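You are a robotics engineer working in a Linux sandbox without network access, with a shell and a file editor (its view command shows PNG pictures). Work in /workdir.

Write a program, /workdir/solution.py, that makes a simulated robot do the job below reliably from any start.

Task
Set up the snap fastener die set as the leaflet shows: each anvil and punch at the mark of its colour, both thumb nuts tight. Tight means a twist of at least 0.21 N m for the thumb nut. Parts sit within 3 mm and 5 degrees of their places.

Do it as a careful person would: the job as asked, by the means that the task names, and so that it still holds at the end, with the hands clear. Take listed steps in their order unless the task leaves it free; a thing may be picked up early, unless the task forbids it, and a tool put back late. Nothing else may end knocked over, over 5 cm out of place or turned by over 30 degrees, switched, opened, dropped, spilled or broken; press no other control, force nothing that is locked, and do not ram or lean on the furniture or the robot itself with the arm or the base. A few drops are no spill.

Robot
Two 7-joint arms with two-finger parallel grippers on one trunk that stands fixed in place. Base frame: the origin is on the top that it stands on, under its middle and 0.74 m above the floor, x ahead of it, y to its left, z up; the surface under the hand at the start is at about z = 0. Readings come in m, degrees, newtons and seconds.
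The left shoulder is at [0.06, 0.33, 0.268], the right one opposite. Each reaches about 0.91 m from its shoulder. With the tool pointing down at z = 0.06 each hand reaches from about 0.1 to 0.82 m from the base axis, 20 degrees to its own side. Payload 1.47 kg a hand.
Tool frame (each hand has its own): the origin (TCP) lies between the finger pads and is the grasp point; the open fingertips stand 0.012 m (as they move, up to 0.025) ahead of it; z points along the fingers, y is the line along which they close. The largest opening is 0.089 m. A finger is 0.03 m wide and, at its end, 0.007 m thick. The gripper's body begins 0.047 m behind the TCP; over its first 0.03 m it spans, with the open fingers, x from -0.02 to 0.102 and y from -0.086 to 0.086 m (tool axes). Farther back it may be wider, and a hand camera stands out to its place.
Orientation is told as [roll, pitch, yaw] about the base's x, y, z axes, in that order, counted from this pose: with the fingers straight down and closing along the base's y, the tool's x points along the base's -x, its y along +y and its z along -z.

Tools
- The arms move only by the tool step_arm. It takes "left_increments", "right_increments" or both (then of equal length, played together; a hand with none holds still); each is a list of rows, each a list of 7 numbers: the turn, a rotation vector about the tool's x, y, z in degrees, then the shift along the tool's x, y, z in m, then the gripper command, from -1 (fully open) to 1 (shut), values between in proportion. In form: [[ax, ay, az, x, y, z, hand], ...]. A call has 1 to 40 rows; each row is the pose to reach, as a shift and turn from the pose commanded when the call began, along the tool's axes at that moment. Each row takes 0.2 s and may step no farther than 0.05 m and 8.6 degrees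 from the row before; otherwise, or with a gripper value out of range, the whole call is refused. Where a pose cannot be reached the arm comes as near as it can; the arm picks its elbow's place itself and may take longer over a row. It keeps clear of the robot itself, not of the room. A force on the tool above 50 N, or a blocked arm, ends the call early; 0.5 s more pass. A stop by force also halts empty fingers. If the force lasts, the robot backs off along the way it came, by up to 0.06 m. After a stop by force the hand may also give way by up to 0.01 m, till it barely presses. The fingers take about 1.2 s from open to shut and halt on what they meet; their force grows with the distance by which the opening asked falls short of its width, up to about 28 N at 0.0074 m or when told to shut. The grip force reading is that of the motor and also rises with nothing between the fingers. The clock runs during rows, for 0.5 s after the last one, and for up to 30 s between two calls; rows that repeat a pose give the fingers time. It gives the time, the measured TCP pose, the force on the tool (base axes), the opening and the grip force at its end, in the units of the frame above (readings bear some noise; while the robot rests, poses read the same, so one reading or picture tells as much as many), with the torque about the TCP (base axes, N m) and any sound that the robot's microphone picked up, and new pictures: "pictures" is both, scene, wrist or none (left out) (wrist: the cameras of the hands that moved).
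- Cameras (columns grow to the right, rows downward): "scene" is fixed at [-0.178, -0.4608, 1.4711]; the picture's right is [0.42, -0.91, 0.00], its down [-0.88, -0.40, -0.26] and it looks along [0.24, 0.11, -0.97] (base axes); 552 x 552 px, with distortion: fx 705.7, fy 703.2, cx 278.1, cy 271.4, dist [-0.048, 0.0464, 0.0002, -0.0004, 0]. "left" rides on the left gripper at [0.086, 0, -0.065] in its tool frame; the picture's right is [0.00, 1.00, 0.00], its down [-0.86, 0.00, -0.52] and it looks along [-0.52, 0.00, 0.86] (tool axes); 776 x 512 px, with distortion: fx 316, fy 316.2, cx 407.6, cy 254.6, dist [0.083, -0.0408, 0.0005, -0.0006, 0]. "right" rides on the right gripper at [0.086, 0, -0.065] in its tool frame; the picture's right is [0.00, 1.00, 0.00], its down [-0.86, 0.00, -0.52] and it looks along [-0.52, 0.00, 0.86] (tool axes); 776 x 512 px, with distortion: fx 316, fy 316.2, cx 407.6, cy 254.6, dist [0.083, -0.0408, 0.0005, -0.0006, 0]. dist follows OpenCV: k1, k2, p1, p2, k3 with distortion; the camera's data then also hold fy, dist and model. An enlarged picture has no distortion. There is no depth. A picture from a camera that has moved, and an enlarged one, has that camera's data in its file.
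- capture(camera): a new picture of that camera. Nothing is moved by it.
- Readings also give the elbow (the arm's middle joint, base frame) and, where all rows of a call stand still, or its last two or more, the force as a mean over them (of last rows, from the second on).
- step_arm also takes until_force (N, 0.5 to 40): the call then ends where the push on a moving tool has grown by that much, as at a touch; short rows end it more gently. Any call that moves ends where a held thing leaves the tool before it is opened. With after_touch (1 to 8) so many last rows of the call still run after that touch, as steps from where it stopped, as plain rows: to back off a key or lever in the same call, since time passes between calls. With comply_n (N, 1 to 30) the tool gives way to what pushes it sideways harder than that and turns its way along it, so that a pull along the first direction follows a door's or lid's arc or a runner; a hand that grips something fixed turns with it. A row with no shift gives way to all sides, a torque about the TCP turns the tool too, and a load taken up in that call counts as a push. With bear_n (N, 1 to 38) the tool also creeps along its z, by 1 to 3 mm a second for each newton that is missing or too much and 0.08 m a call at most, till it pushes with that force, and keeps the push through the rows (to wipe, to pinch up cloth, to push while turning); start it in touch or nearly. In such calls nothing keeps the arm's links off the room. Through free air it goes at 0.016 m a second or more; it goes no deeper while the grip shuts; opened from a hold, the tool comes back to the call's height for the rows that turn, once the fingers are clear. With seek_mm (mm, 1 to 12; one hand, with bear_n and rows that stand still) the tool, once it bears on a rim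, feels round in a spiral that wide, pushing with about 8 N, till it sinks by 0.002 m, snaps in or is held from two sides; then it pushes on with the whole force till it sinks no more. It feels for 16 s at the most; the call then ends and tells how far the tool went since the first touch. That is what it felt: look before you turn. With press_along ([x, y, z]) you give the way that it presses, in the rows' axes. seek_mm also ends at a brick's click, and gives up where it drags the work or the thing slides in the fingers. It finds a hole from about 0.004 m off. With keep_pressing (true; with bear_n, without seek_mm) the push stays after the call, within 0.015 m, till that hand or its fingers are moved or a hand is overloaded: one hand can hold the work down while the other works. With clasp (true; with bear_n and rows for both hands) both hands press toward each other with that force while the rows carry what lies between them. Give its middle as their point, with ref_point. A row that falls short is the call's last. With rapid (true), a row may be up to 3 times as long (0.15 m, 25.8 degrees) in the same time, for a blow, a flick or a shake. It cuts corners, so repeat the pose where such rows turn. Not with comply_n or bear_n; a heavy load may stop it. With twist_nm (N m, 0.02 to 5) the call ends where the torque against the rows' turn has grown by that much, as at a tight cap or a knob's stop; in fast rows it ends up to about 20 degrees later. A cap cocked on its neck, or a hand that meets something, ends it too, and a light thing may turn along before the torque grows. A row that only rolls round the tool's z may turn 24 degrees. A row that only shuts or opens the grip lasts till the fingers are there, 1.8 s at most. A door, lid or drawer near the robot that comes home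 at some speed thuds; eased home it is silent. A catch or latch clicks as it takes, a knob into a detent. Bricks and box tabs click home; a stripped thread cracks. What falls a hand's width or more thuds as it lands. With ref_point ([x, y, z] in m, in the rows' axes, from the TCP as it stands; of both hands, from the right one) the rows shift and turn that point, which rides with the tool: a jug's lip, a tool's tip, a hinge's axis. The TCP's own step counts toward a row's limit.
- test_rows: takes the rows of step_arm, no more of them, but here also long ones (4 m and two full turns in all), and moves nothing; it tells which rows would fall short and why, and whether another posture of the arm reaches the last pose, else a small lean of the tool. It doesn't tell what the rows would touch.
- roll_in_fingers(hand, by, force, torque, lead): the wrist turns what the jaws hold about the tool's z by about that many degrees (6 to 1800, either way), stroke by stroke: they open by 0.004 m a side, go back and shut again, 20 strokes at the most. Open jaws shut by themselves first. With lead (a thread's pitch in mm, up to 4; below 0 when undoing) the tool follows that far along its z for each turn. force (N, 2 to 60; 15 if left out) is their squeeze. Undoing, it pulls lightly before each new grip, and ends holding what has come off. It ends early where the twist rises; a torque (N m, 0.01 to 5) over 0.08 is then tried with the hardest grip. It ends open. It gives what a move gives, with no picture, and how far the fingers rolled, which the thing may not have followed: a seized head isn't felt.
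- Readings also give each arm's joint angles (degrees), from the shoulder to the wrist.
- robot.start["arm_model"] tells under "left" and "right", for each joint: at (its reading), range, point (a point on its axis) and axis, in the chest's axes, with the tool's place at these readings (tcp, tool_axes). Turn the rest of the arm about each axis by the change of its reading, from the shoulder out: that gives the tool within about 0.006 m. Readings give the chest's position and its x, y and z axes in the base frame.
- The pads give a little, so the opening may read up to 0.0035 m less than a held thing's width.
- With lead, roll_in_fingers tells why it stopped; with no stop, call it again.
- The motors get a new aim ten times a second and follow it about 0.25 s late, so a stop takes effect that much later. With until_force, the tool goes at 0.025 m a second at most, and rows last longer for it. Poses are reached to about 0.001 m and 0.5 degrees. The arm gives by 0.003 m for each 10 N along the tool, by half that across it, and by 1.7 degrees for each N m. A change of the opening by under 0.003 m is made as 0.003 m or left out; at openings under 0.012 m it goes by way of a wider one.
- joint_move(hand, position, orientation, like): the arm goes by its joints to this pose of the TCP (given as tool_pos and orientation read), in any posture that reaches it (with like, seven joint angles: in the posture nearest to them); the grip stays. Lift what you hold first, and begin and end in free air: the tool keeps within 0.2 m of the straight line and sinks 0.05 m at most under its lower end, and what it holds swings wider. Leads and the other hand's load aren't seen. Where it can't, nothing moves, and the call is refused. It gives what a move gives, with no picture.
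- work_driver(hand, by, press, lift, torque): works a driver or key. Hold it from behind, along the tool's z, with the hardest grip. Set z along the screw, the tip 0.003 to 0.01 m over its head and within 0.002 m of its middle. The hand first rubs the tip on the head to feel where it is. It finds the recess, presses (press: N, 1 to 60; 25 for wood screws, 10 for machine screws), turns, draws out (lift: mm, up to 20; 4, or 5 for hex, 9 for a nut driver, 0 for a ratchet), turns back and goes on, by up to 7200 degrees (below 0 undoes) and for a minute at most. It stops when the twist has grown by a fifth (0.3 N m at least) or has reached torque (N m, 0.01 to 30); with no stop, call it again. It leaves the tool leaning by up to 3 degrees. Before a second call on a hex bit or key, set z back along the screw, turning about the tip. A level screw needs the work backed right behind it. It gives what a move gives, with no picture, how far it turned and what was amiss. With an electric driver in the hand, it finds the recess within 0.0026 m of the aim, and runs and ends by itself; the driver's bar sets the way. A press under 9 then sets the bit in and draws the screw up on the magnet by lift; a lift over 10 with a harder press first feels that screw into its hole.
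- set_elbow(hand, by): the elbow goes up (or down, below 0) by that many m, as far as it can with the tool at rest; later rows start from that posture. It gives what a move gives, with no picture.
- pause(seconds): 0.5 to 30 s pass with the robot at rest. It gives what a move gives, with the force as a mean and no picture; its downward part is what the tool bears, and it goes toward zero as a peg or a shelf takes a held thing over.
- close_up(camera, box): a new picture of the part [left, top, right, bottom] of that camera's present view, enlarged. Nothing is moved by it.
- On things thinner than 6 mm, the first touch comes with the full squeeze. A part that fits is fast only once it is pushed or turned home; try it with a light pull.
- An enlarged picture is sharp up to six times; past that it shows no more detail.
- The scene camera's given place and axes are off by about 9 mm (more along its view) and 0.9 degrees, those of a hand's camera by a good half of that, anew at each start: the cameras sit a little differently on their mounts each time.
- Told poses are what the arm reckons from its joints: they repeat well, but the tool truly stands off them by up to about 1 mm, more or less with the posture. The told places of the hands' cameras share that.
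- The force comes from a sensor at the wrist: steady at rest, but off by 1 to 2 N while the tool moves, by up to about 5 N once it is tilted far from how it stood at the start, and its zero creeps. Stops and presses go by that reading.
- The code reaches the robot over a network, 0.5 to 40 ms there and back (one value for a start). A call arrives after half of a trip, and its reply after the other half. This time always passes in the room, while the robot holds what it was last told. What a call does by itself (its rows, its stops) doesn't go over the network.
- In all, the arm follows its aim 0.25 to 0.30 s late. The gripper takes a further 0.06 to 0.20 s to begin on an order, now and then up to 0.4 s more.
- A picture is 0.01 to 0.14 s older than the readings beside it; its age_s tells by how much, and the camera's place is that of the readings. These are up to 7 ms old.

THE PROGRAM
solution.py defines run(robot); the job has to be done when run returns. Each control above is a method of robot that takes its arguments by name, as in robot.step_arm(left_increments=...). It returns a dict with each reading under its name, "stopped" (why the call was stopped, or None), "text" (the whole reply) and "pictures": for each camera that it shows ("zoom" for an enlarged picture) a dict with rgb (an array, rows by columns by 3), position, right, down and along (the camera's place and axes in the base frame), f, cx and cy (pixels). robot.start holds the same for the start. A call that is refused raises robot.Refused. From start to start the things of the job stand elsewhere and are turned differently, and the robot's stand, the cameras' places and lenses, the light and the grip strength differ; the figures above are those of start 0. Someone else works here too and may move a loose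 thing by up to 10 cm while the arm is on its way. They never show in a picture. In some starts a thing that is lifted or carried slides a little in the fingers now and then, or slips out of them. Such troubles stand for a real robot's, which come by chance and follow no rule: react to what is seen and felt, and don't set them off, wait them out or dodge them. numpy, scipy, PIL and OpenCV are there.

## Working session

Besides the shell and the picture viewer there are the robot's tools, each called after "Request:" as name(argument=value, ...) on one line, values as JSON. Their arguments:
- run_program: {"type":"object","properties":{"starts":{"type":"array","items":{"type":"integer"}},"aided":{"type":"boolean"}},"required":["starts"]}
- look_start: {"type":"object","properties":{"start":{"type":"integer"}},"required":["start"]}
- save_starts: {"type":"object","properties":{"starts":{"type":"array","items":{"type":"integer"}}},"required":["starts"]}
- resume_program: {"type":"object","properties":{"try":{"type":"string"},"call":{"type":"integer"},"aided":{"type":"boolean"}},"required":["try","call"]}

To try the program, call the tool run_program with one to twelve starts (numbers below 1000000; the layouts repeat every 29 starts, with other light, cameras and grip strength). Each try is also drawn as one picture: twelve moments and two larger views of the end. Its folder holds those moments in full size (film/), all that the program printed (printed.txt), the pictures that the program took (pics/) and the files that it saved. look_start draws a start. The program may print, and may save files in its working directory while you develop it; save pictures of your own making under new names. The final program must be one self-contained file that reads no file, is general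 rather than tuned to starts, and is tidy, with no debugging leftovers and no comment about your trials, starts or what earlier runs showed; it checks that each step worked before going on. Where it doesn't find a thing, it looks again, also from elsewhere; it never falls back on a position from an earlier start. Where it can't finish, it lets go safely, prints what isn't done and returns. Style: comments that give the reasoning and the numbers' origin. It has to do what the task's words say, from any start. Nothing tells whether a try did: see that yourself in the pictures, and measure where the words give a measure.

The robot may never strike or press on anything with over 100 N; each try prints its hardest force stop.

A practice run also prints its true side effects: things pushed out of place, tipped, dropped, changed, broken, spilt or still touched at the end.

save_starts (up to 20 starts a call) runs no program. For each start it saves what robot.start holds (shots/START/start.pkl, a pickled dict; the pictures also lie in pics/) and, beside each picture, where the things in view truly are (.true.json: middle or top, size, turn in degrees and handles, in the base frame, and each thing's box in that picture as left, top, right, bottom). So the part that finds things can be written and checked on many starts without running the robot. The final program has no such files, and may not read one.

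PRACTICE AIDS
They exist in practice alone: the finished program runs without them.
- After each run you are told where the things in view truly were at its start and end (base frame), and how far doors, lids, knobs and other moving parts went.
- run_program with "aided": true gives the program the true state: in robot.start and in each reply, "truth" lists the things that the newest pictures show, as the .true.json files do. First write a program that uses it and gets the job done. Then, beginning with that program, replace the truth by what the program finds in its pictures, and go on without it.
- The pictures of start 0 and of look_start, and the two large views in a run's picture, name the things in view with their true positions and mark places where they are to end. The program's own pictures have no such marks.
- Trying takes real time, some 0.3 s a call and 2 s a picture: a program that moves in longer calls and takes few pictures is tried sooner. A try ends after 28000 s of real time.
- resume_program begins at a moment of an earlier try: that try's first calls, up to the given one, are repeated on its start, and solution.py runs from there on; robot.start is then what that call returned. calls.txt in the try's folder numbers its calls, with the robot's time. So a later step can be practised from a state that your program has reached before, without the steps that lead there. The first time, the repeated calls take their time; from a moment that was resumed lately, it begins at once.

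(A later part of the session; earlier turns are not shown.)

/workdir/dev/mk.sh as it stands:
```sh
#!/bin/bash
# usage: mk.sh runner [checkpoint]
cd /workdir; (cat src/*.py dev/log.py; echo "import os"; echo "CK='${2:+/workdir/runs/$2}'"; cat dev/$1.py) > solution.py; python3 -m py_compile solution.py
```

```bash
cd /workdir; cat src/i_grip.py src/k_job.py src/l_main.py
```

```text
# ---------------------------------------------------------------------------------------------
# Choosing grips. Costs are on one scale with the arm's degrees of joint travel: 100 is a real
# drawback. Every choice is checked against the hand's shape and the things around.
# ---------------------------------------------------------------------------------------------

APPROACH = 0.06                 # the last stretch to a grip runs this far along the fingers
GAPS = (7 * MM, 3.5 * MM)       # room between each pad and the part: usual, and in a narrow place
TIP_ROOM = 0.7 * MM             # between the fingertips and the table
HANDOVER_COST, ASIDE_COST = 260, 520

# tool: the tool's pose in the part's frame. slant: degrees off coming straight down on its top.
Grip = collections.namedtuple('Grip', 'cost tool width slant')


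def back(tools, by=APPROACH):
    return tools @ shift(z=-by)


def lean(tools):
    """Degrees by which the fingers are off pointing straight down."""
    return angle(tools[..., :3, 2], -UP)


def pinches(kind):
    """The pairs of faces that the pads can press on, as (frame midway between them, extent along
    the frame's z, width, slants to try). A fallen bar can also be taken by its top and bottom."""
    slants = range(-170, 181, 10) if kind.is_round else range(-30, 31, 10)
    upside_down = range(150, 211, 10) if kind is PLATE else []
    for low, high, width in kind.zones:
        frame = pose((low + high) / 2 * UP, [[0, 1, 0], [1, 0, 0], [0, 0, -1]])
        yield frame, high - low, width, [*slants, *upside_down]
    if kind in (FENCE, GUARD):
        half_width, _, height = kind.shape.high
        yield pose(height / 2 * UP, [[0, 0, 1], [1, 0, 0], [0, 1, 0]]), 2 * half_width, height, slants


@functools.cache
def grips(kind):
    """All sound ways to pinch a part across its length, cheapest first."""
    found = []
    for frame, extent, width, slants in pinches(kind):
        # Where the pads can touch: along a line on a round part, all over the side of a bar.
        xs = [0] if kind.is_round else np.arange(-0.06, 0.061, 0.004)
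        patch = np.array([(x, 0, z) for x in xs for z in np.arange(-extent / 2, extent / 2 + 1e-6, 0.5 * MM)])
        tip, hand = fingertip(width), hand_shape(round(width / MM))
        wider = carry(inv(frame), kind.shape.skin)
        wider = wider[np.abs(wider[:, 1]) > width / 2 + MM]
        asides = np.arange(-28, 29, 4) if kind.is_round else np.arange(-40, 41, 10)
        offsets = np.array([shift(aside * MM, 0, depth * MM - tip)
                            for aside in asides for depth in np.arange(-6, 25, 1.5)])
        for slant in slants:
            for tool in turn('y', slant) @ offsets:
                # A pad is 30 mm wide; what lies within 2.5 mm of its edges does not count, except
                # on a thing so thin that only the very tips can reach it.
                touch = carry(inv(tool), patch)
                on = ((np.abs(touch[:, 0]) < 0.0125) & (touch[:, 2] > -0.01)
                      & (touch[:, 2] < tip - (2.5 if extent > 7 * MM else 0.5) * MM))
                length = np.ptp(patch[on, 2]) if on.any() else 0
                if length < min(4 * MM, extent / 2):
                    continue
                # The hand has to pass the part's wider portions on its way in.
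                way_in = inv([tool, back(tool, 0.012), back(tool, 0.03)])
                if len(wider) and hand.distance(carry(way_in, wider)).min() < 1.2 * MM:
                    continue
                middle, tool = touch[on].mean(0), frame @ tool
                lever = norm(carry(tool, middle) - kind.middle) * (1 if kind.is_round else 2)
                cost = (12 * max(min(extent - 3 * MM, 0.012) - length, 0) + 4 * abs(middle[0])
                        + 8 * max(middle[2] + 6 * MM - tip, 0) + 1.5 * (tip - middle[2]) + lever) / MM
                # Held by its shank, a part should have its head on the camera's side.
                cost += 50 * (kind.is_round and width < kind.zones[0, 2] and carry(inv(tool), kind.middle)[0] < 0)
                found.append(Grip(cost, tool, width, round(lean(tool))))
    return sorted(found, key=lambda grip: grip.cost)


def hand_gap(tools, opening, bodies):
    """For each tool pose, how far the hand stays from the bodies and the table. The fingertips
    and a few other points are tried first, since they rule out most of what does not fit."""
    skin = hand_shape(round(opening / MM)).skin
    gaps = np.ones(len(tools))
    for points in (skin[skin[:, 2] > skin[:, 2].max() - MM][::2], skin[::19], skin):
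        if (left := gaps > 0).any():
            gaps[left] = clearance(bodies, carry(tools[left], points)).min(-1)
    return gaps


def crowding(gaps):
    """Poses are known to about a millimetre: less room than that is none, 5 mm is plenty."""
    return np.where(gaps < 1.2 * MM, np.inf, 7 * (np.maximum(5 * MM - gaps, 0) / MM) ** 2)


def near(bodies, point, reach=0.22):
    return [body for body in bodies if body.distance(point[None]) < reach]


def settings(arm, kind, grip, seat, bodies):
    """The ways for an arm to let a part go at its seat from this grip, as (cost, tool, drop).
    Once it is well on its way in, it may slide down the rest by itself."""
    tools, found = seat @ kind.twins @ grip.tool, []
    tools, bodies = tools[(lean(tools) < 63) & (arm.chain.strain(tools) < np.inf)], near(bodies, seat[:3, 3])
    for drop in np.array([0, 0.15, 0.3, 0.45]) * kind.entry:
        raised = shift(z=drop) @ tools
        gaps = hand_gap(raised, grip.width + 2 * GAPS[1], bodies)
        costs = crowding(gaps + 0.7 * MM) + 150 * drop / kind.entry + 2.5 * lean(tools)
        found += [(cost, tool, drop) for cost, tool in zip(costs + arm.chain.strain(tools), tools) if cost < np.inf]
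        tools = tools[gaps < 3 * MM]
    return sorted(found, key=lambda setting: setting[0])


def takeovers(kind, giver, spare=0.5 * MM):
    """The grips from straight above its top in which the other hand, open and shut, has this much
    to spare beside the giving one. They are tried from the deepest on, till one has plenty."""
    high = shift(z=1)                                   # away from the table
    holder = [Body(hand_shape(round((giver.width + 2 * gap) / MM)), high @ giver.tool) for gap in (0, GAPS[1])]
    twins, found = kind.twins[::2 if kind.is_round else 1], []
    for grip in grips(kind):
        if grip.slant == 0 and grip.width == kind.zones[0, 2] and not (kind.is_round and grip.tool[1, 3]):
            tools = twins @ grip.tool
            gaps = np.minimum(hand_gap(high @ tools, grip.width + 2 * GAPS[0], holder[:1]),
                              hand_gap(high @ tools, grip.width, holder))
            extras = crowding(gaps - spare)
            found += [grip._replace(cost=grip.cost + extra, tool=tool)
                      for extra, tool in zip(extras, tools) if extra < np.inf]
            if extras.min() < 10:
                break
    return sorted(found, key=lambda taker: taker.cost)


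def end_grips(part):
    """Upright grips on the two ends of a round part that lies close along a wall. They may be
    up to 18 degrees askew, which is well within the pads' friction."""
    ends = carry(part.T, [0 * UP, part.shape.high[2] * UP])
    width = norm(ends[1] - ends[0])
    if part.kind.is_round and abs(part.T[2, 2]) < 0.3:
        height = max(ends[:, 2].min() - 6 * MM, 1.6 * MM) + fingertip(width)
        for skew, half, aside in itertools.product(range(-18, 19, 6), (0, 180), range(-12, 13, 3)):
            tool = (level((*ends.mean(0)[:2], height), ends[1] - ends[0]) @ turn('z', skew + half)
                    @ DOWN @ shift(aside * MM))
            if np.abs(carry(inv(tool), ends)[:, 0]).max() < 0.0135:
                yield Grip(80 + 4 * abs(skew) + 4 * abs(aside), inv(part.T) @ tool, width, 90)


def pickings(arm, part, seat, bodies):
    """Ways for an arm to take a part up, as (cost, grip, gap, what follows): it goes to its seat directly,
    or by way of the other hand, or it is first set aside in the open. They come in lists of
    about equal cost, the cheapest first."""
    kind, around = part.kind, near(bodies, part.middle)
    choice = grips(kind) + list(end_grips(part))
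    tools = part.T @ kind.twins[:, None] @ np.array([grip.tool for grip in choice])
    costs, widths, slants = (np.array([getattr(grip, field) for grip in choice])
                             for field in ('cost', 'width', 'slant'))
    sideways = np.arange(len(choice)) < len(grips(kind))
    # The pads should stand upright, so that both reach equally far down the part.
    costs = costs + 2 * lean(tools) + 200 * np.abs(tools[..., 2, 1])
    costs += np.maximum(arm.chain.strain(tools), arm.chain.strain(back(tools)))
    lowest = tools[..., 2, 3] + fingertip(widths) * tools[..., 2, 2] - 0.016 * np.abs(tools[..., 2, 0])
    possible = (lean(tools) < 47) & (lowest > TIP_ROOM) & (costs < np.inf)
    possible[1:, ~sideways] = False
    routes = {'aside': (ASIDE_COST, lean(tools) < 25)}
    if seat is not None:
        routes.update(direct=(2.5 * slants, sideways & (slants <= 60)), handover=(HANDOVER_COST, sideways))
    rated = []
    for route, (extra, suits) in routes.items():
        at = np.nonzero(possible & suits)
        rated += zip((costs + extra)[at], *at, itertools.repeat(route))
    rated.sort()

    def seating(hand, grip):
        return min((cost for cost, _, _ in settings(hand, kind, grip, seat, bodies)), default=np.inf)

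    @functools.cache
    def onward(number, route):
        grip = choice[number]
        if route == 'direct':
            return seating(arm, grip) - 2.5 * grip.slant
        if route == 'handover':
            return min((taker.cost + seating(arm.other, taker) for taker in takeovers(kind, grip, 2 * MM)[:1]),
                       default=np.inf)
        return 0

    # The table is known better than any thing, so the fingertips may come 3 mm closer to it.
    lift, waiting, settled = shift(z=3 * MM), [], set()
    around = [Body(body.shape, lift @ body.T) for body in around]

    def bearing(twin, number, route):
        """Grips that differ only by a shift are alike for the arm; one good one of them will do."""
        return np.round(tools[twin, number, :3, :3], 2).tobytes(), widths[number], route

    for batch in itertools.chain(batches((item for item in rated if bearing(*item[1:]) not in settled), 100), [[]]):
        for width in {widths[number] for _, _, number, _ in batch}:
            some = [item for item in batch if widths[item[2]] == width]
            at = lift @ np.array([tools[twin, number] for _, twin, number, _ in some])
            extras = np.array([crowding(hand_gap(at, width + 2 * gap, around)) + extra
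                               for gap, extra in zip(GAPS, (0, 45))])
            for (cost, twin, number, route), extra, gap in zip(some, extras.min(0), extras.argmin(0)):
                if extra < np.inf and onward(number, route) < np.inf and bearing(twin, number, route) not in settled:
                    grip = choice[number]._replace(tool=kind.twins[twin] @ choice[number].tool)
                    waiting.append((cost + extra + onward(number, route), grip, GAPS[gap], route,
                                    bearing(twin, number, route)))
        waiting.sort(key=lambda item: item[0])
        while waiting and (not batch or waiting[0][0] + 30 <= batch[-1][0]):
            alike = {}
            for *way, key in waiting:
                if way[0] < waiting[0][0] + 70 and len(alike) < 24:
                    alike.setdefault(key, way)
            settled.update(alike)
            waiting = [item for item in waiting if item[-1] not in settled]
            yield list(alike.values())


def shoves(group, bodies):
    """Ways to push parts that no grip fits out into the open with the shut fingers, as (cost,
    tool at the start, tool at the end). Parts slide along a wall that they graze."""
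    points, hand = np.vstack([part.points for part in group]) + 2 * MM * UP, hand_shape(0)
    bodies = near(bodies, group[0].middle, 0.35)
    leans = [np.eye(4), *(turn(axis, degrees) for axis in 'xy' for degrees in (-20, 20))]
    for heading in range(0, 360, 15):
        moves = np.arange(0, 0.13, 3 * MM)[:, None] * turn('z', heading)[:3, 0]
        room = np.min([body.distance(points + moves[:, None]).min(1) for body in bodies], 0)
        grazed = min(room[0], 0) - np.minimum.accumulate(np.minimum(room, 0))
        costs = (9000 * np.maximum(0.035 - room, 0) + 500 * norm(moves, axis=1) + 25000 * grazed
                 + np.where(grazed < 6 * MM, 0, np.inf))
        far = 7 + np.argmin(costs[7:])                                          # 2 cm at the least
        for tilt, yaw, aside in itertools.product(leans, range(0, 360, 90), (0, -8 * MM, 8 * MM)):
            tool = shift(*points.mean(0)) @ turn('z', heading) @ shift(y=aside) @ tilt @ turn('z', yaw) @ DOWN
            tool = shift(z=points[:, 2].min() - carry(tool, hand.skin)[:, 2].min()) @ tool
            behind = costs[far] < np.inf and np.argmax(
                Body(hand, tool).distance(points[::3] + moves[:, None]).min(1) > 4 * MM)
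            if behind:
                path = np.array([pose(move - moves[behind]) @ tool for move in moves[:far + 2]])
                extra = crowding(hand_gap(np.r_[[back(path[0])], path[::3]], 0, bodies)).max()
                if extra < np.inf:
                    extra += 2 * lean(tool) + 4000 * abs(aside) + 30 * (yaw % 180 == 0)     # best broadside
                    yield costs[far] + extra, path[0], path[-1]


# ---------------------------------------------------------------------------------------------
# The job, in the leaflet's order.
# ---------------------------------------------------------------------------------------------

class Fitter(Handler):
    def __init__(self, robot):
        super().__init__(robot)
        self.tight = set()          # the numbers of the nuts that have reached their twist
        self.failures = []          # the places where a part's handling has begun and gone wrong

    def colour_for(self, kind, number):
        return self.marks[number] if len(kind.colours) > 1 else kind.colours[0]

    def seated(self, kind, number):
        return next((part for part in self.parts if part.kind is kind and part.seat == number), None)

    def due(self):
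        """The seats that are not done, as (kind, number)."""
        return [(kind, number) for kind in STEPS for number in range(len(kind.seats))
                if not self.seated(kind, number) or kind is NUT and number not in self.tight]

    def note_seated(self):
        """Count each part as seated that has been seen at a seat which is due for it."""
        for (kind, number), part in itertools.product(self.due(), self.parts):
            seat = self.shoe.T @ kind.seats[number]
            if (part.kind is kind and part.seat is None and part.colour == self.colour_for(kind, number)
                    and part.sits_at(seat)):
                part.T, part.seat = seat, number

    def inspect(self):
        """Look the set over. Only what lies loose on top of it can have been knocked off."""
        if exposed := [part for part in self.parts if part.seat is not None and part.kind in (SPRING, PUNCH, GUARD)]:
            points = np.vstack([part.points for part in exposed])
            with contextlib.suppress(Trouble):
                self.forget_gone(exposed, self.look_closely(points.mean(0), points))

    def setbacks(self, part):
        return sum(norm(part.middle - place) < 0.01 for place in self.failures)

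    def choose(self, kind, number):
        """The part to take for this seat. If none is known, the table is searched for one."""
        colour = self.colour_for(kind, number)
        for scatter in (0, 0.05, 0.08, 0.1):
            if parts := [part for part in self.parts
                         if part.kind is kind and part.colour == colour and part.seat is None]:
                return min(parts, key=lambda part: self.setbacks(part) + norm(part.middle - self.shoe.T[:3, 3]))
            self.review(self.survey_places(scatter))
        raise Stuck(f'the {colour} {kind.name} is nowhere to be seen')

    def hindrances(self, part):
        """The loose parts that are set aside before this one is taken: what has fallen onto the
        shoe and, once the part has proved hard to get at, what leaves no room for a finger."""
        loose = [other for other in self.parts if other.seat is None and other is not part]
        over_shoe = Body(Shape([box(120, 260, (0, 100))]), self.shoe.T)
        beside = [other for other in loose if other.kind is not GUARD and self.setbacks(other) < 2
                  and other.distance(part.points).min() < 0.02 * min(self.setbacks(part), 2)]
        return ([other for other in loose if over_shoe.distance(other.middle) < 0]
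                + sorted(beside, key=lambda other: other.distance(part.points).min()))

    def install(self, kind, number):
        """One attempt to get a part onto this seat, or to clear the way for that."""
        part, seat = self.choose(kind, number), self.shoe.T @ kind.seats[number]
        strays = self.hindrances(part)
        part, start = (strays or [part])[0], (strays or [part])[0].middle
        try:
            arm, route = self.pick(part, None if strays else seat, 100 * self.setbacks(part))
            if route == 'aside':
                self.set_aside(arm)
            else:
                arm = self.hand_over(arm) if route == 'handover' else arm
                self.insert(arm, number)
                if self.confirm(arm, part, self.shoe.T @ kind.seats[number]):
                    return
        except Trouble as trouble:
            print(f'The {part}: {trouble}.')
            log('TROUBLE', part, trouble, traceback.format_exc().split('\n')[-5].strip())  # DEV
            checkpoint(self, 'trouble')  # DEV
            self.failures.append(start)
            self.free_hands()
            self.inspect()
        # It is where it was let go, or somewhere on its way down to the seat, or it has fallen.
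        above = norm((part.T - seat)[:2, 3]) < 0.02 and not strays
        guesses = [part.T] + [shift(z=z) @ seat for z in np.arange(0, kind.entry, 8 * MM) if above]
        self.find_again(part, [T for T in guesses if restless(Body(part.shape, T), self.obstacles(part)) < 0.3])

    def assemble(self):
        attempts = collections.Counter()
        while due := self.due():
            # Within a step the order is free, and one part may be in the way of another.
            kind, number = min((seat for seat in due if seat[0] is due[0][0]), key=attempts.__getitem__)
            attempts[kind, number] += 1
            if attempts[kind, number] > 12:
                raise Stuck(f'the {kind.name} will not go to its place')
            checkpoint(self, f'{kind.name} {number}')  # DEV
            if nut := self.seated(kind, number):
                try:
                    self.tighten(nut, 100 * (attempts[kind, number] - 1))
                    self.tight.add(number)
                except Trouble as trouble:
                    print(f'The {nut}: {trouble}.')
                    log('TROUBLE', nut, trouble)  # DEV
                    self.free_hands()
            else:
                self.install(kind, number)
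                self.note_seated()
            if not self.due():
                self.inspect()

    def stand_clear(self):
        with contextlib.suppress(Stuck):
            self.free_hands()
        for arm in self.arms:
            with contextlib.suppress(Trouble):
                if arm.held:        # with no free place to be reached, it is set down where it is
                    arm.slide(shift(z=-arm.T[2, 3]) @ arm.aim, until_force=4)
                    self.let_go(arm)
                self.park(arm)


def run(robot):
    fitter = Fitter(robot)
    try:
        fitter.survey()
        fitter.assemble()
    except (Stuck, Trouble) as failure:
        print(f'Giving up: {failure}.')
    finally:
        fitter.stand_clear()
        undone = collections.Counter(kind.name for kind, _ in fitter.due())
        print('Not done: ' + ', '.join(f'{count} x {name}' for name, count in undone.items()) if undone
              else 'The die set is set up.')
```

```bash
cd /workdir; cat src/j_work.py; cat dev/log.py dev/run_work.py
```

```text
# ---------------------------------------------------------------------------------------------
# Handling: take up, pass on, set aside, seat.
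# ---------------------------------------------------------------------------------------------

TOUCH = 6                       # N; a moving tool's force reading is off by up to 2 N
LIFT = 0.07                     # clears a punch of its rack, and the guard of its holder
TWIST = 0.32                    # N m; half as much again as "tight", for the sensor's sake


def held_grip(arm):
    return Grip(0, inv(arm.grasp), arm.width, lean(inv(arm.grasp)))


class Handler(Bench):
    def courses(self, arm, ways):
        """Of these ways, those that the arm can follow to their end, cheapest first, as (whole
        cost, way, posture to begin in). A way is (cost, tool poses one after another, anything)."""
        by_start = {way[1][0].tobytes(): way for way in ways[::-1]}
        for cost, T, q in arm.options([way[1][0] for way in ways], [way[0] for way in ways])[:40]:
            way, postures = by_start[T.tobytes()], [q]
            for stop in way[1][1:]:
                if postures[-1] is not None:
                    postures.append(arm.chain.follow(postures[-1], stop))
            if (postures[-1] is not None and arm.chain.slack(np.array(postures)).min() > 5
                    and arm.link_room(postures).min() > 5 * MM):
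                yield cost, way, q

    def reach(self, arm, ways):
        """Go to the start of the best way. Returns that way, or None if there is none."""
        for _, way, q in itertools.islice(self.courses(arm, ways), 0, 18, 3):
            with contextlib.suppress(NoWay):
                arm.travel(way[1][0], q)
                return way
        return None

    def approach(self, part, offers, variety):
        """Bring the better placed hand before a grip. offers(arm) gives lists of (cost, grip,
        gap, anything). With variety, chance has a say, so that what has failed is not simply
        tried again. Returns the arm and the offer."""
        known, plans = self.obstacles(part), []
        for arm in self.arms:
            for batch in itertools.islice(offers(arm), 15):
                ways = []
                for offer in batch:
                    cost, grip, gap, _ = offer
                    tool = part.T @ grip.tool
                    hidden = np.any([body.hides(part.points, carry(back(tool), CAMERA)) for body in known], 0)
                    if hand_gap(back(tool)[None], grip.width + 2 * gap, known)[0] > 5 * MM:
                        ways.append((cost + 80 * hidden.mean() + self.chance.uniform(0, variety),
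                                     [back(tool), tool, shift(z=LIFT) @ tool], offer))
                with arm.other.supposed(*arm.other.parked):
                    course = next(self.courses(arm, ways), None)
                if course:
                    plans.append((course[0] + self.chance.uniform(0, variety), arm, course[1][2][1].width, ways))
                    break
        for _, arm, width, ways in sorted(plans, key=lambda plan: plan[0]):
            self.use(arm).set_opening(width + 2 * GAPS[0])
            if way := self.reach(arm, ways):
                log('pick', part, arm.name, way[2][3], 'cost', round(way[0]), 'slant', way[2][1].slant, 'width', round(way[2][1].width / MM), 'gap', way[2][2], 'lean', round(float(lean(way[1][1]))), [(round(p[0]), p[1].name) for p in plans])  # DEV
                return arm, way[2]
        raise NoGrip('there is no way to grip it')

    def grasp(self, arm, part, grip, gap, sigma=(1, 1, 1.5, 2, 2, 0.6)):
        """From a little way back: look at the part once more, go in, and shut the fingers."""
        arm.set_opening(grip.width + 2 * gap)
        before, known = part.T, self.obstacles(part)
        score = refit(part, [arm.picture(part.points)], known, sigma)
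        moved = part.middle - carry(before, part.kind.middle)
        log('  hover', part, 'score', round(float(score), 2), true_off(part, part.T), 'moved', moved / MM, 'turned', np.degrees(difference(before, part.T)[:3]))  # DEV
        if score < 0.45 or norm(moved) > 5 * MM:
            part.T = before
            raise Trouble('it is not where it was')
        tool = shift(*moved) @ before @ grip.tool if part.kind.is_round else part.T @ grip.tool
        tips = carry(tool, hand_shape(round(grip.width / MM)).skin)[:, 2].min()
        tool = shift(z=max(TIP_ROOM - tips, 0)) @ tool
        arm.slide(back(tool, 0.045))
        arm.slide(tool, until_force=TOUCH)
        if norm(arm.T[:3, 3] - tool[:3, 3]) > 2.5 * MM:
            raise Trouble('the fingers did not get all the way to it')
        arm.set_opening(0)
        arm.width = grip.width
        if not arm.holds():
            raise Trouble('the fingers missed it')
        arm.held, arm.grasp, arm.rest = part, inv(grip.tool), part.T

    def pick(self, part, seat, variety):
        """Take a part up from where it lies, for this seat or, with none, to set it aside.
        Returns the arm and what is to follow."""
        try:
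            arm, (_, grip, gap, route) = self.approach(
                part, lambda arm: pickings(arm, part, seat, self.obstacles(part)), variety)
        except NoGrip:
            if variety:                     # a second look at it has not helped either
                self.shove(part, variety)
            raise
        self.grasp(arm, part, grip, gap)
        self.carry_on(arm, shift(z=LIFT) @ arm.aim, step=0.015)
        return arm, route

    def shove(self, part, variety):
        """Push a part out of a narrow place, gently enough to stop at anything fixed. Loose parts
        that wedge it in may be swept along; they are looked for anew afterwards."""
        groups = [[part], [part] + [other for other in self.obstacles(part) if other in self.parts
                                    and other.seat is None and other.points[:, 2].max() < 0.045
                                    and other.distance(part.points).min() < 0.012]]
        if len(groups[1]) == 1 or min(body.distance(part.points).min() for body in self.obstacles(*groups[1])) > 0.03:
            groups.pop()
        ways = sorted(((cost + self.chance.uniform(0, variety / 3), [back(start), start, end, back(end)], group)
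                       for group in groups for cost, start, end in shoves(group, self.obstacles(*group))),
                      key=lambda way: way[0])[:40]
        for arm in self.arms_for(part.middle) if ways else []:
            self.use(arm).set_opening(0)
            if way := self.reach(arm, ways):
                _, (_, start, end, _), group = way
                log('shove', [str(p) for p in group], arm.name, 'cost', round(way[0]), start[:3, 3], end[:3, 3], lean(start))  # DEV
                if not arm.slide(start, until_force=TOUCH):
                    arm.slide(end, until_force=TOUCH)
                    part.T = shift(*(arm.T - start)[:2, 3]) @ part.T
                    self.parts = [other for other in self.parts if other not in group[1:]]
                arm.slide(back(arm.aim), step=0.02)
                return

    def carry_on(self, arm, T, **options):
        """A straight move with a part in the fingers."""
        arm.slide(T, **options)
        if not arm.holds():
            raise Trouble('it has slipped out')

    def sight_held(self, arm, looker=None, more=np.zeros((0, 3))):
        """See how the part sits in the fingers. Between the pads it can only have slid along
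        them, mostly downward, and turned about the line of closing; the other hand's camera,
        though, is off by up to 2 mm in any direction. Returns the picture."""
        part = arm.held
        view = (looker or arm).picture(np.r_[part.points, more])
        known, start = self.obstacles(), part.T
        pinch = arm.T @ shift(z=0.015) @ turn('y', np.degrees(np.arctan2(-arm.T[2, 0], -arm.T[2, 2])))

        def attempt(x, z, degrees, sigma):
            """One camera hardly tells a slide along its line of sight, so the farther a pose
            lies from the expected one, the better it has to fit."""
            part.T = pinch @ shift(x * MM, 0, z * MM) @ turn('y', degrees) @ inv(pinch) @ start
            score = refit(part, [view], known, (1, 2, 1, 2, 2, 2) if looker else sigma, pinch)
            slide = difference(pinch, part.T @ inv(start) @ pinch)
            return score - 25 * abs(slide[3]) - 12 * abs(slide[5]) - 0.3 * abs(slide[1]), score, part.T

        rating, score, T = first = attempt(0, 0, 0, (0.3, 1, 0.3, 0.3, 0.4, 0.6))
        if rating < 0.68:
            far = max((attempt(*guess, (0.3, 3, 0.3, 1, 0.4, 2.5)) for guess in itertools.product(
                (-4, 0, 4), (-4, 0, 4, 8, 12), range(-24, 25, 8))), key=lambda fit: fit[0])
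            _, score, T = far if far[0] > rating + 0.08 else first
            log('  far', round(float(far[1]), 2), six(inv(pinch) @ far[2] @ inv(start) @ pinch))  # DEV
        log('  held', part, 'score', round(float(first[1]), 2), round(float(score), 2), true_off(part, T), 'change', six(inv(pinch) @ T @ inv(start) @ pinch))  # DEV
        part.T = T if score > 0.4 else start
        if score <= 0.4:
            raise NoGrip('it is not to be made out in the fingers')
        arm.grasp = inv(arm.T) @ T
        return view

    def let_go(self, arm, gap=GAPS[1]):
        arm.set_opening(max(arm.width + 2 * gap, 0.013))
        arm.held = None
        arm.slide(back(arm.aim, 0.02), step=0.01)
        arm.slide(back(arm.aim, 0.035))

    def set_aside(self, arm):
        """Lay the part down as it was taken up, where there is room all round it and where,
        if it may be, both hands can get at it."""
        part, known = self.use(arm).held, self.obstacles()
        tool = shift(*-carry(arm.rest, part.kind.middle)) @ arm.rest @ inv(arm.grasp)
        tool = shift(z=-carry(tool, arm.skin())[:, 2].min()) @ tool
        places = np.array([shift(x, self.shoe.T[1, 3] + y) for x in np.arange(0.12, 0.44, 0.03)
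                           for y in np.arange(-0.48, 0.49, 0.03)])
        tools = np.concatenate([places @ turn('z', yaw) @ tool for yaw in range(0, 360, 45)])
        own, hand = carry(arm.grasp, part.shape.skin), arm.hand().skin
        room = np.min([np.minimum(body.distance(carry(tools, own[::len(own) // 40])).min(1),
                                  body.distance(carry(tools, hand[::37])).min(1) + 0.02) for body in known], 0)
        costs = 6000 * np.maximum(0.07 - room, 0) + arm.chain.strain(tools) + np.where(room > 0.03, 0, np.inf)
        costs += np.minimum(arm.other.chain.strain(tools), 100) + 200 * norm(tools[:, :3, 3] - arm.T[:3, 3], axis=1)
        ways = [(costs[i], [shift(z=LIFT) @ tools[i], tools[i]], None) for i in np.argsort(costs)[:80:2]
                if costs[i] < np.inf]
        if not (way := self.reach(arm, ways)):
            raise Trouble('there is no free place for it')
        self.carry_on(arm, shift(z=0.025) @ way[1][1])
        self.carry_on(arm, shift(z=-2 * MM) @ way[1][1], until_force=4)
        self.let_go(arm, GAPS[0])

    def meetings(self, giver, grip):
        """Poses for the giving hand, best first, in which the other can come to this grip: each
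        hand from its own side, and rather from above than from below."""
        found = []
        for tilt, heading, roll in itertools.product(range(30, 91, 15), range(-60, 61, 30), range(0, 360, 30)):
            tool = turn('zxz', roll, -giver.side * tilt, heading) @ DOWN
            other = tool @ giver.grasp @ grip.tool
            if lean(other) < 97 and other[1, 2] * giver.side > 0.3:
                steepest = max(lean(other), tilt)
                # A level hand needs more height, for its camera and its wrist.
                heights = (0.13, 0.19) if steepest < 70 else (0.19, 0.26)
                found += [(1.5 * steepest + 0.7 * abs(heading) + 300 * z + 200 * abs(y - 0.3 * giver.T[1, 3]),
                           shift(x, y, z) @ tool)
                          for x, y, z in itertools.product((0.24, 0.34), (-0.12, 0, 0.12), heights)]
        return sorted(found, key=lambda meeting: meeting[0])

    def hand_over(self, giver):
        """Pass the part to the other hand, which takes it from above its top."""
        taker, part, known = giver.other, giver.held, self.obstacles()
        self.sight_held(giver)
        holder = Body(giver.hand(), inv(giver.grasp))
        takers = sorted((grip._replace(cost=grip.cost + 150 * holder.hides(
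            part.shape.skin, carry(back(grip.tool), CAMERA)).mean())
            for grip in takeovers(part.kind, held_grip(giver))), key=lambda grip: grip.cost)[:8]
        if not takers:
            raise NoGrip('the other hand cannot get at it')
        taker.set_opening(takers[0].width + 2 * GAPS[0])
        for batch in batches(self.meetings(giver, takers[0])[:360], 24):
            costs, tools = (np.array(column) for column in zip(*batch))
            clear = giver.hand_room(tools) > 0.03
            for _, T, q in giver.options(tools[clear], costs[clear])[:60:10]:
                with giver.supposed(T, q):
                    ways = [(grip.cost, [back(part.T @ grip.tool), part.T @ grip.tool], grip) for grip in takers
                            if hand_gap(back(part.T @ grip.tool)[None], taker.opening, known)[0] > 0.03]
                    feasible = ways and next(self.courses(taker, ways), None)
                if not feasible or giver.chain.follow(q, back(T)) is None:
                    continue
                with contextlib.suppress(NoWay):
                    giver.travel(T, q)
                    if way := self.reach(taker, ways):
                        self.sight_held(giver, taker)
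                        log('handover', part, 'at', T[:3, 3], 'leans', lean(T), lean(way[1][1]), 'cost', way[0])  # DEV
                        self.grasp(taker, part, way[2], GAPS[0], np.full(6, 1.5))
                        self.let_go(giver)
                        taker.rest = np.eye(4)
                        return self.use(taker)
        raise NoGrip('there is no place where the hands can pass it')

    def lower(self, arm, number, twin, drop):
        """From above the seat: line the part up with it by sight, then lower it by feel till it
        is this far from home. Returns whether it got there."""
        part, kind = arm.held, arm.held.kind

        def goal(height):
            return shift(z=height) @ self.shoe.T @ kind.seats[number] @ twin @ inv(arm.grasp)

        def height():
            return (arm.T - goal(0))[2, 3]

        self.carry_on(arm, goal(kind.entry + 0.02))
        self.carry_on(arm, goal(kind.entry + 6 * MM), until_force=TOUCH)
        # One picture of both the part and the shoe cancels what the arm is off in this posture.
        seat = carry(self.shoe.T, kind.seats[number][:3, 3])
        view = self.sight_held(arm, more=cuboid(seat + kind.entry * UP, (0.03, 0.03, 0.005)))
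        T, share = fit_edges(self.shoe, [view], [part, *self.obstacles(self.shoe)],
                             (0, 0, 0.05, 0.7, 0.7, 0.3), pose(seat), (1.5 * MM, 0.8 * MM, 0.5 * MM))
        log('  shoe', round(float(share), 2), six(inv(self.shoe.T) @ T))  # DEV
        if share > 0.5:
            self.place_shoe(T)
        self.carry_on(arm, goal(kind.entry + 3 * MM), rest=1)
        self.carry_on(arm, goal(drop or -MM), until_force=TOUCH, step=0.004)
        log('  down: height', round(height() / MM, 1), 'drop', round(drop / MM, 1), 'off', (arm.T - goal(0))[:2, 3] / MM, 'force', arm.force, arm.torque)  # DEV
        if height() > drop + 1.5 * MM:          # it bears on a rim
            self.carry_on(arm, arm.aim, rest=2, bear_n=12, seek_mm=4,
                          press_along=(-UP @ arm.aim[:3, :3]).tolist())
            log('  seek: height', round(height() / MM, 1), 'off', (arm.T - goal(0))[:2, 3] / MM, 'force', arm.force, arm.torque)  # DEV
        if height() < max(drop + 2 * MM, 0.4 * kind.entry):
            return True
        self.carry_on(arm, shift(z=kind.entry + 0.03 - height()) @ arm.aim, step=0.01)
        return False

    def insert(self, arm, number):
        """Put the held part onto its seat and let go of it."""
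        part, kind = arm.held, arm.held.kind
        for variety in (0, 60, 120):
            seat, planned = self.shoe.T @ kind.seats[number], arm.grasp
            ways = [(cost + self.chance.uniform(0, variety),
                     [shift(z=kind.entry + 0.03) @ tool, tool, back(shift(z=drop) @ tool, 0.055)], drop)
                    for cost, tool, drop in settings(arm, kind, held_grip(arm), seat, self.obstacles())[:30]]
            if not (way := ways and self.reach(arm, ways)):
                break
            log('insert', part, arm.name, 'cost', round(way[0]), 'drop', round(way[2] / MM, 1), 'lean', round(float(lean(way[1][1]))))  # DEV
            self.sight_held(arm)
            # If it has slid in the fingers, the hand's room at the seat has to be checked anew.
            slid = norm(carry(arm.grasp, part.shape.skin) - carry(planned, part.shape.skin), axis=1).max()
            if slid < 4 * MM and self.lower(arm, number, inv(seat) @ way[1][1] @ planned, way[2]):
                self.let_go(arm)
                return
        raise NoGrip('it cannot be seated from this grip')

    def confirm(self, arm, part, seat):
        """Whether the hand that has just let go of the part sees it at this pose."""
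        part.T = seat
        score = refit(part, [arm.picture(part.points)], self.obstacles(part), (1, 1, 1, 1, 1, 1.5))
        log('  seated', part, round(float(score), 2), six(inv(seat) @ part.T), part.sits_at(seat))  # DEV
        return score > 0.55 and part.sits_at(seat)

    def tighten(self, nut, variety):
        """Run a nut down its stud, with the tool upright on its axis, till the twist is reached."""
        grip = next(grip for grip in grips(NUT) if grip.slant == 0 and abs(grip.tool[1, 3]) < MM)
        offers = [(0, grip._replace(tool=twin @ grip.tool), GAPS[0], None) for twin in NUT.spins]
        arm, (_, grip, gap, _) = self.approach(nut, lambda arm: [offers], variety)
        self.grasp(arm, nut, grip, gap, (0, 0, 0, 1, 1, 1.5))
        # The studs are M8, of 1.25 mm pitch. The whole way takes about four calls.
        for _ in range(8):
            stopped = arm.call('roll_in_fingers', hand=arm.name, by=1800, force=15, torque=TWIST,
                               lead=1.25)['stopped']
            arm.aim = arm.T
            log('  roll', stopped, (nut.T - self.shoe.T @ NUT.seats[nut.seat])[:3, 3] / MM)  # DEV
            if stopped:
                break
        self.let_go(arm, gap)
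        home = shift(z=-THREAD) @ self.shoe.T @ NUT.seats[nut.seat]
        if not self.confirm(arm, nut, home):
            nut.T = shift(z=THREAD / 2) @ home
            raise Trouble('it has not gone down to the plate')
        nut.T = home
        if 'torque asked' not in (stopped or ''):
            raise Trouble('it has not come tight')

    def withdraw(self, arm):
        """Get a hand back into free air after something has gone wrong."""
        if arm.held and (not arm.holds() or arm.held.seat is not None):
            arm.held = None
        if not arm.held and arm.command > 0.99 and arm.opening > MM:
            arm.set_opening(max(arm.opening + 2 * GAPS[1], 0.013))
        for _ in range(4):
            if arm.hand_room(arm.T[None])[0] > 0.02:
                break
            arm.slide(shift(z=0.03) @ arm.aim if arm.held else back(arm.aim, 0.03), until_force=20)

    def free_hands(self):
        """Draw the hands back, an empty one first, and put down what they hold."""
        for _ in range(4):
            with contextlib.suppress(Trouble):
                for arm in sorted(self.arms, key=lambda arm: bool(arm.held and arm.holds())):
                    self.withdraw(arm)
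                    if arm.held:
                        self.set_aside(arm)
                return
        raise Stuck('the hands cannot be freed')

import pickle, time, traceback
np.set_printoptions(suppress=True,precision=2,linewidth=220)
_LOG=open('log.txt','w'); _CALLS=open('replies.txt','w')
_VIEWS=[]; _T0=time.time(); _N=[0]
def log(*a):
    print(f'[{time.time()-_T0:4.0f}s c{_N[0]} #{len(_VIEWS)}]',*a,file=_LOG); _LOG.flush()
def six(T):
    d=difference(np.eye(4),T); return np.r_[np.degrees(d[:3]),d[3:]*1e3]
def log_call(arm,control,args,reply):
    _N[0]+=1
    a={k:(v if 'increments' not in k else (len(v),np.round(v[-1],4).tolist())) for k,v in args.items() if k not in('like',)}
    keys=tuple(k+':' for k in reply)
    extra=[l for l in reply['text'].split('\n') if not l.startswith(('left_','right_','chest','t:','stopped')) and 'joints allow' not in l and 'of its own' not in l]
    n=arm.name
    print(_N[0],n,control,a if control not in('joint_move','close_up') else '',[reply.get(f'{n}_{k}') for k in('tool_pos','ft_force','wrist_torque','opening')],reply['stopped'] if 'stopped' in reply else '',extra,file=_CALLS); _CALLS.flush()
    if control not in('close_up','capture') and extra and any(w in ' '.join(extra) for w in('thud','left the','slip','crack','click')): log('   !!',extra)
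def keep(view,tag,**extra):
    n=len(_VIEWS)
    _VIEWS.append(dict(tag=tag,n=n,hand=view.arm.name,told=view.told,focus=view.focus,centre=view.centre,lens=view.lens,tool=view.tool,opening=view.arm.width if view.arm.held else view.arm.opening,held=bool(view.arm.held),other_held=bool(view.arm.other.held),other=view.arm.other.T,other_opening=view.arm.other.opening,mount=view.arm.mount,q=view.arm.q,links=[(b.middles,b.radii) for b in view.links],white=view.arm.white,sum=int(view.rgb.astype(np.int64).sum()),
        state=state(_B[0]) if _B else None,**extra))
    with open('views.pkl','ab') as fh: pickle.dump(_VIEWS[-1:],fh)
_B=[]
_SH=dict(STAND=STAND.shape,UNSEEN=UNSEEN.shape,SHOE=SHOE,LEAFLET=LEAFLET,WALL=WALL,R0=RACKS[0],R1=RACKS[1],HOLDER=HOLDER)
def state(b):
    return dict(n=_N[0],parts=[(p.kind.name,p.colour,p.T,p.seat) for p in b.parts],fixtures=[([k for k in _SH if _SH[k] is f.shape][0],f.T) for f in b.fixtures],marks=b.marks,tight=set(b.tight),failures=list(b.failures),
      arms=[dict(mount=a.mount,shoe=a.shoe,white=a.white,command=a.command,aim=a.aim,width=a.width,grasp=a.grasp,rest=a.rest,T=a.T,q=a.q,opening=a.opening,parked=a.parked,held=b.parts.index(a.held) if a.held in b.parts else None) for a in b.arms])
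def checkpoint(b,tag):
    pickle.dump(state(b),open(f'ck{_N[0]}.pkl','wb')); log('== checkpoint',_N[0],tag)
def restore(b,s,live=True):
    K={k.name:k for k in STEPS}; _N[0]=s['n']; b.marks=s['marks']; b.parts=[]; b.tight=set(s.get('tight',())); b.failures=list(s.get('failures',()))
    for n,c,T,seat in s['parts']: b.parts.append(Part(K[n],c,T)); b.parts[-1].seat=seat
    b.fixtures=[Body(_SH[k],T) for k,T in s['fixtures']]; b.shoe=[f for f in b.fixtures if f.shape is SHOE][0]
    for a,d in zip(b.arms,s['arms']):
        for k in ('mount','shoe','white','command','aim','width','grasp','rest','parked')+(() if live else('T','q','opening')):
            if k in d: setattr(a,k,d[k])
        a.held=None if d['held'] is None else b.parts[d['held']]
        if live: a.picture()
def log_posture(arm,q):
    if np.abs(arm.q-q).max()>8: log('   posture off',arm.name,arm.q,q)
def true_off(part,T):
    tr=_VIEWS[-1].get('truth')
    if not tr: return ''
    tr=tr['things'] if isinstance(tr,dict) else tr
    c=carry(T,(part.shape.low*(1,1,0)+part.shape.high)/2)
    t=min((t for t in tr if t['name']==part.kind.name),key=lambda t:norm(t['centre']-c),default=None)
    return 'no truth' if t is None else f"TRUE-EST {np.round((t['centre']-c)*1e3,1)} tilt {t.get('tilt')} vs {angle(T[:3,2],UP):.0f}"

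def run(robot):
    ck=CK if robot.start["t"]>1 else None
    if ck:
        s0=pickle.load(open(os.path.dirname(ck)+'/start.pkl','rb'))
        for k in s0: robot.start.setdefault(k,s0[k])
    pickle.dump({k:v for k,v in robot.start.items() if k not in('pictures','truth')},open('start.pkl','wb'))
    b=Fitter(robot); _B.append(b)
    try:
        if ck: restore(b,pickle.load(open(ck,'rb')))
        else: b.survey()
        b.assemble()
    except Exception:
        log(traceback.format_exc()); checkpoint(b,'failed')
    b.stand_clear()
    log('END', [(k.name,n) for k,n in b.due()]); print('due',[(k.name,n) for k,n in b.due()])
```

```bash
cd /workdir; grep -n -B6 -A3 "TROUBLE" runs/022_start6/log.txt | cut -c1-230; sed -n '268,273p' runs/022_start6/replies.txt | cut -c1-330; echo; grep -n -B4 -A3 "TROUBLE" runs/022_start10/log.txt | cut -c1-230;  sed -n '115,119p' runs/022_start10/replies.txt | cut -c1-330
```

```text
91-[ 597s c259 #72]   shoe 0.9 [ 0.   -0.    0.03 -0.   -0.42  0.49]
92-[ 602s c261 #72]   down: height -0.1 drop 0.0 off [-0.12  0.04] force [ 0.6 -0.3  2.3] [-0.04  0.17  0.03]
93-[ 606s c265 #73]   seated black pillar spacer 0.95 [-0.48 -1.88  0.    0.87 -0.11 -0.74] True
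94-[ 606s c265 #73] == checkpoint 265 guide plate 0
95-[ 612s c269 #73] pick white guide plate right direct cost 21 slant 0 width 36 gap 0.007 lean 0 [(572, 'left'), (138, 'right')]
96-[ 614s c271 #74]   hover white guide plate score 0.85 TRUE-EST [-0.5  0.3  0.6] tilt 0 vs 0 moved [ 0.29 -0.04  0.  ] turned [-0.02  0.01 -0.03]
97:[ 617s c273 #74] TROUBLE white guide plate the fingers did not get all the way to it ~~~~~~~~~~^^^^^^^^^^^^^^^^^^^^^^
98-[ 617s c273 #74] == checkpoint 273 trouble
99-[ 624s c278 #76]    best fit white 0.13 1 [ -39.43   -1.21 -171.31  365.96 -442.42    8.3 ]
100-[ 636s c285 #79]    best fit white 0.9 2 [   0.      0.      4.31  408.41 -477.93   -0.55]
268 right joint_move  [[0.3628, -0.4276, 0.1355], [0.7, 0.1, 0.5], [-0.01, 0.12, 0.0], 0.0496] None []
269 right joint_move  [[0.3633, -0.4273, 0.0852], [0.7, -0.1, 0.8], [0.02, 0.11, 0.01], 0.0496] None []
270 right step_arm {'right_increments': (2, [0.0, 0.0, 0.0, 0.0, 0.0, 0.0, -0.1261])} [[0.3632, -0.4272, 0.0854], [0.9, -0.1, 0.9], [0.03, 0.14, 0.01], 0.0496] None []
271 right close_up  [None, None, None, None] None []
272 right step_arm {'right_increments': (1, [0.0054, -0.0194, 0.0326, 0.0001, -0.0003, 0.015, -0.1261])} [[0.3635, -0.4274, 0.0699], [0.8, 0.0, 0.5], [0.01, 0.14, 0.0], 0.0496] None []
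273 right step_arm {'right_increments': (2, [-0.0, 0.0, 0.0, 0.0, 0.0, 0.045, -0.1261]), 'until_force': 6} [[0.363, -0.4276, 0.0368], [1.0, 0.3, 0.8], [-0.04, 0.16, 0.0], 0.0496] stopped in row 2 (right hand): the force on the tool changed by as much as was asked; the commanded pose now lies on the row's line, as far along as th

36-[ 292s c113 #49] examine blue [0.39 0.37 0.02] [array([0.39, 0.37, 0.02])] blue punch
37-[ 292s c113 #49] == checkpoint 113 anvil 0
38-[ 300s c115 #49] pick green anvil left aside cost 713 slant 90 width 26 gap 0.007 lean 0 [(875, 'left'), (883, 'right')]
39-[ 301s c117 #50]   hover green anvil score 0.48 TRUE-EST [-38.6   9.1   6.8] tilt 0 vs 78 moved [-0.83  1.16  0.05] turned [-0.42  0.26  0.03]
40:[ 303s c119 #50] TROUBLE green anvil the fingers did not get all the way to it ~~~~~~~~~~^^^^^^^^^^^^^^^^^^^^^^
41-[ 303s c119 #50] == checkpoint 119 trouble
42-[ 317s c125 #52]    identify green [('punch', 0.86, 80), ('punch', 0.58, 80), ('anvil', 0.55, 73), ('anvil', 0.45, 83), ('anvil', 0.45, 83), ('anvil', 0.42, 69)]
43-[ 317s c125 #52] examine green [0.29 0.31 0.01] [array([0.29, 0.31, 0.02])] green punch
115 left joint_move  [[0.2939, 0.2995, 0.0884], [0.5, 0.1, -0.2], [0.0, 0.08, 0.0], 0.0399] None []
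116 left step_arm {'left_increments': (2, [0.0, -0.0, -0.0, 0.0, 0.0, 0.0, 0.0991])} [[0.294, 0.2994, 0.0884], [0.3, -0.1, 0.1], [0.01, 0.04, 0.0], 0.0399] None []
117 left close_up  [None, None, None, None] None []
118 left step_arm {'left_increments': (1, [0.0, -0.0, -0.0, -0.0008, -0.0012, 0.0149, 0.0991])} [[0.2932, 0.3009, 0.0732], [-0.5, 0.0, 0.0], [-0.01, -0.08, 0.0], 0.0399] None []
119 left step_arm {'left_increments': (2, [0.0, -0.0, -0.0, 0.0, 0.0, 0.045, 0.0991]), 'until_force': 6} [[0.2935, 0.3006, 0.0381], [0.2, -0.5, 1.2], [-0.01, 0.0, 0.0], 0.0399] stopped in row 2 (left hand): the force on the tool changed by as much as was asked; the commanded pose now lies on the row's line, as far along as the t
```

```bash
cd /workdir; dev/mk.sh run_work
```

```text
(no output)
```

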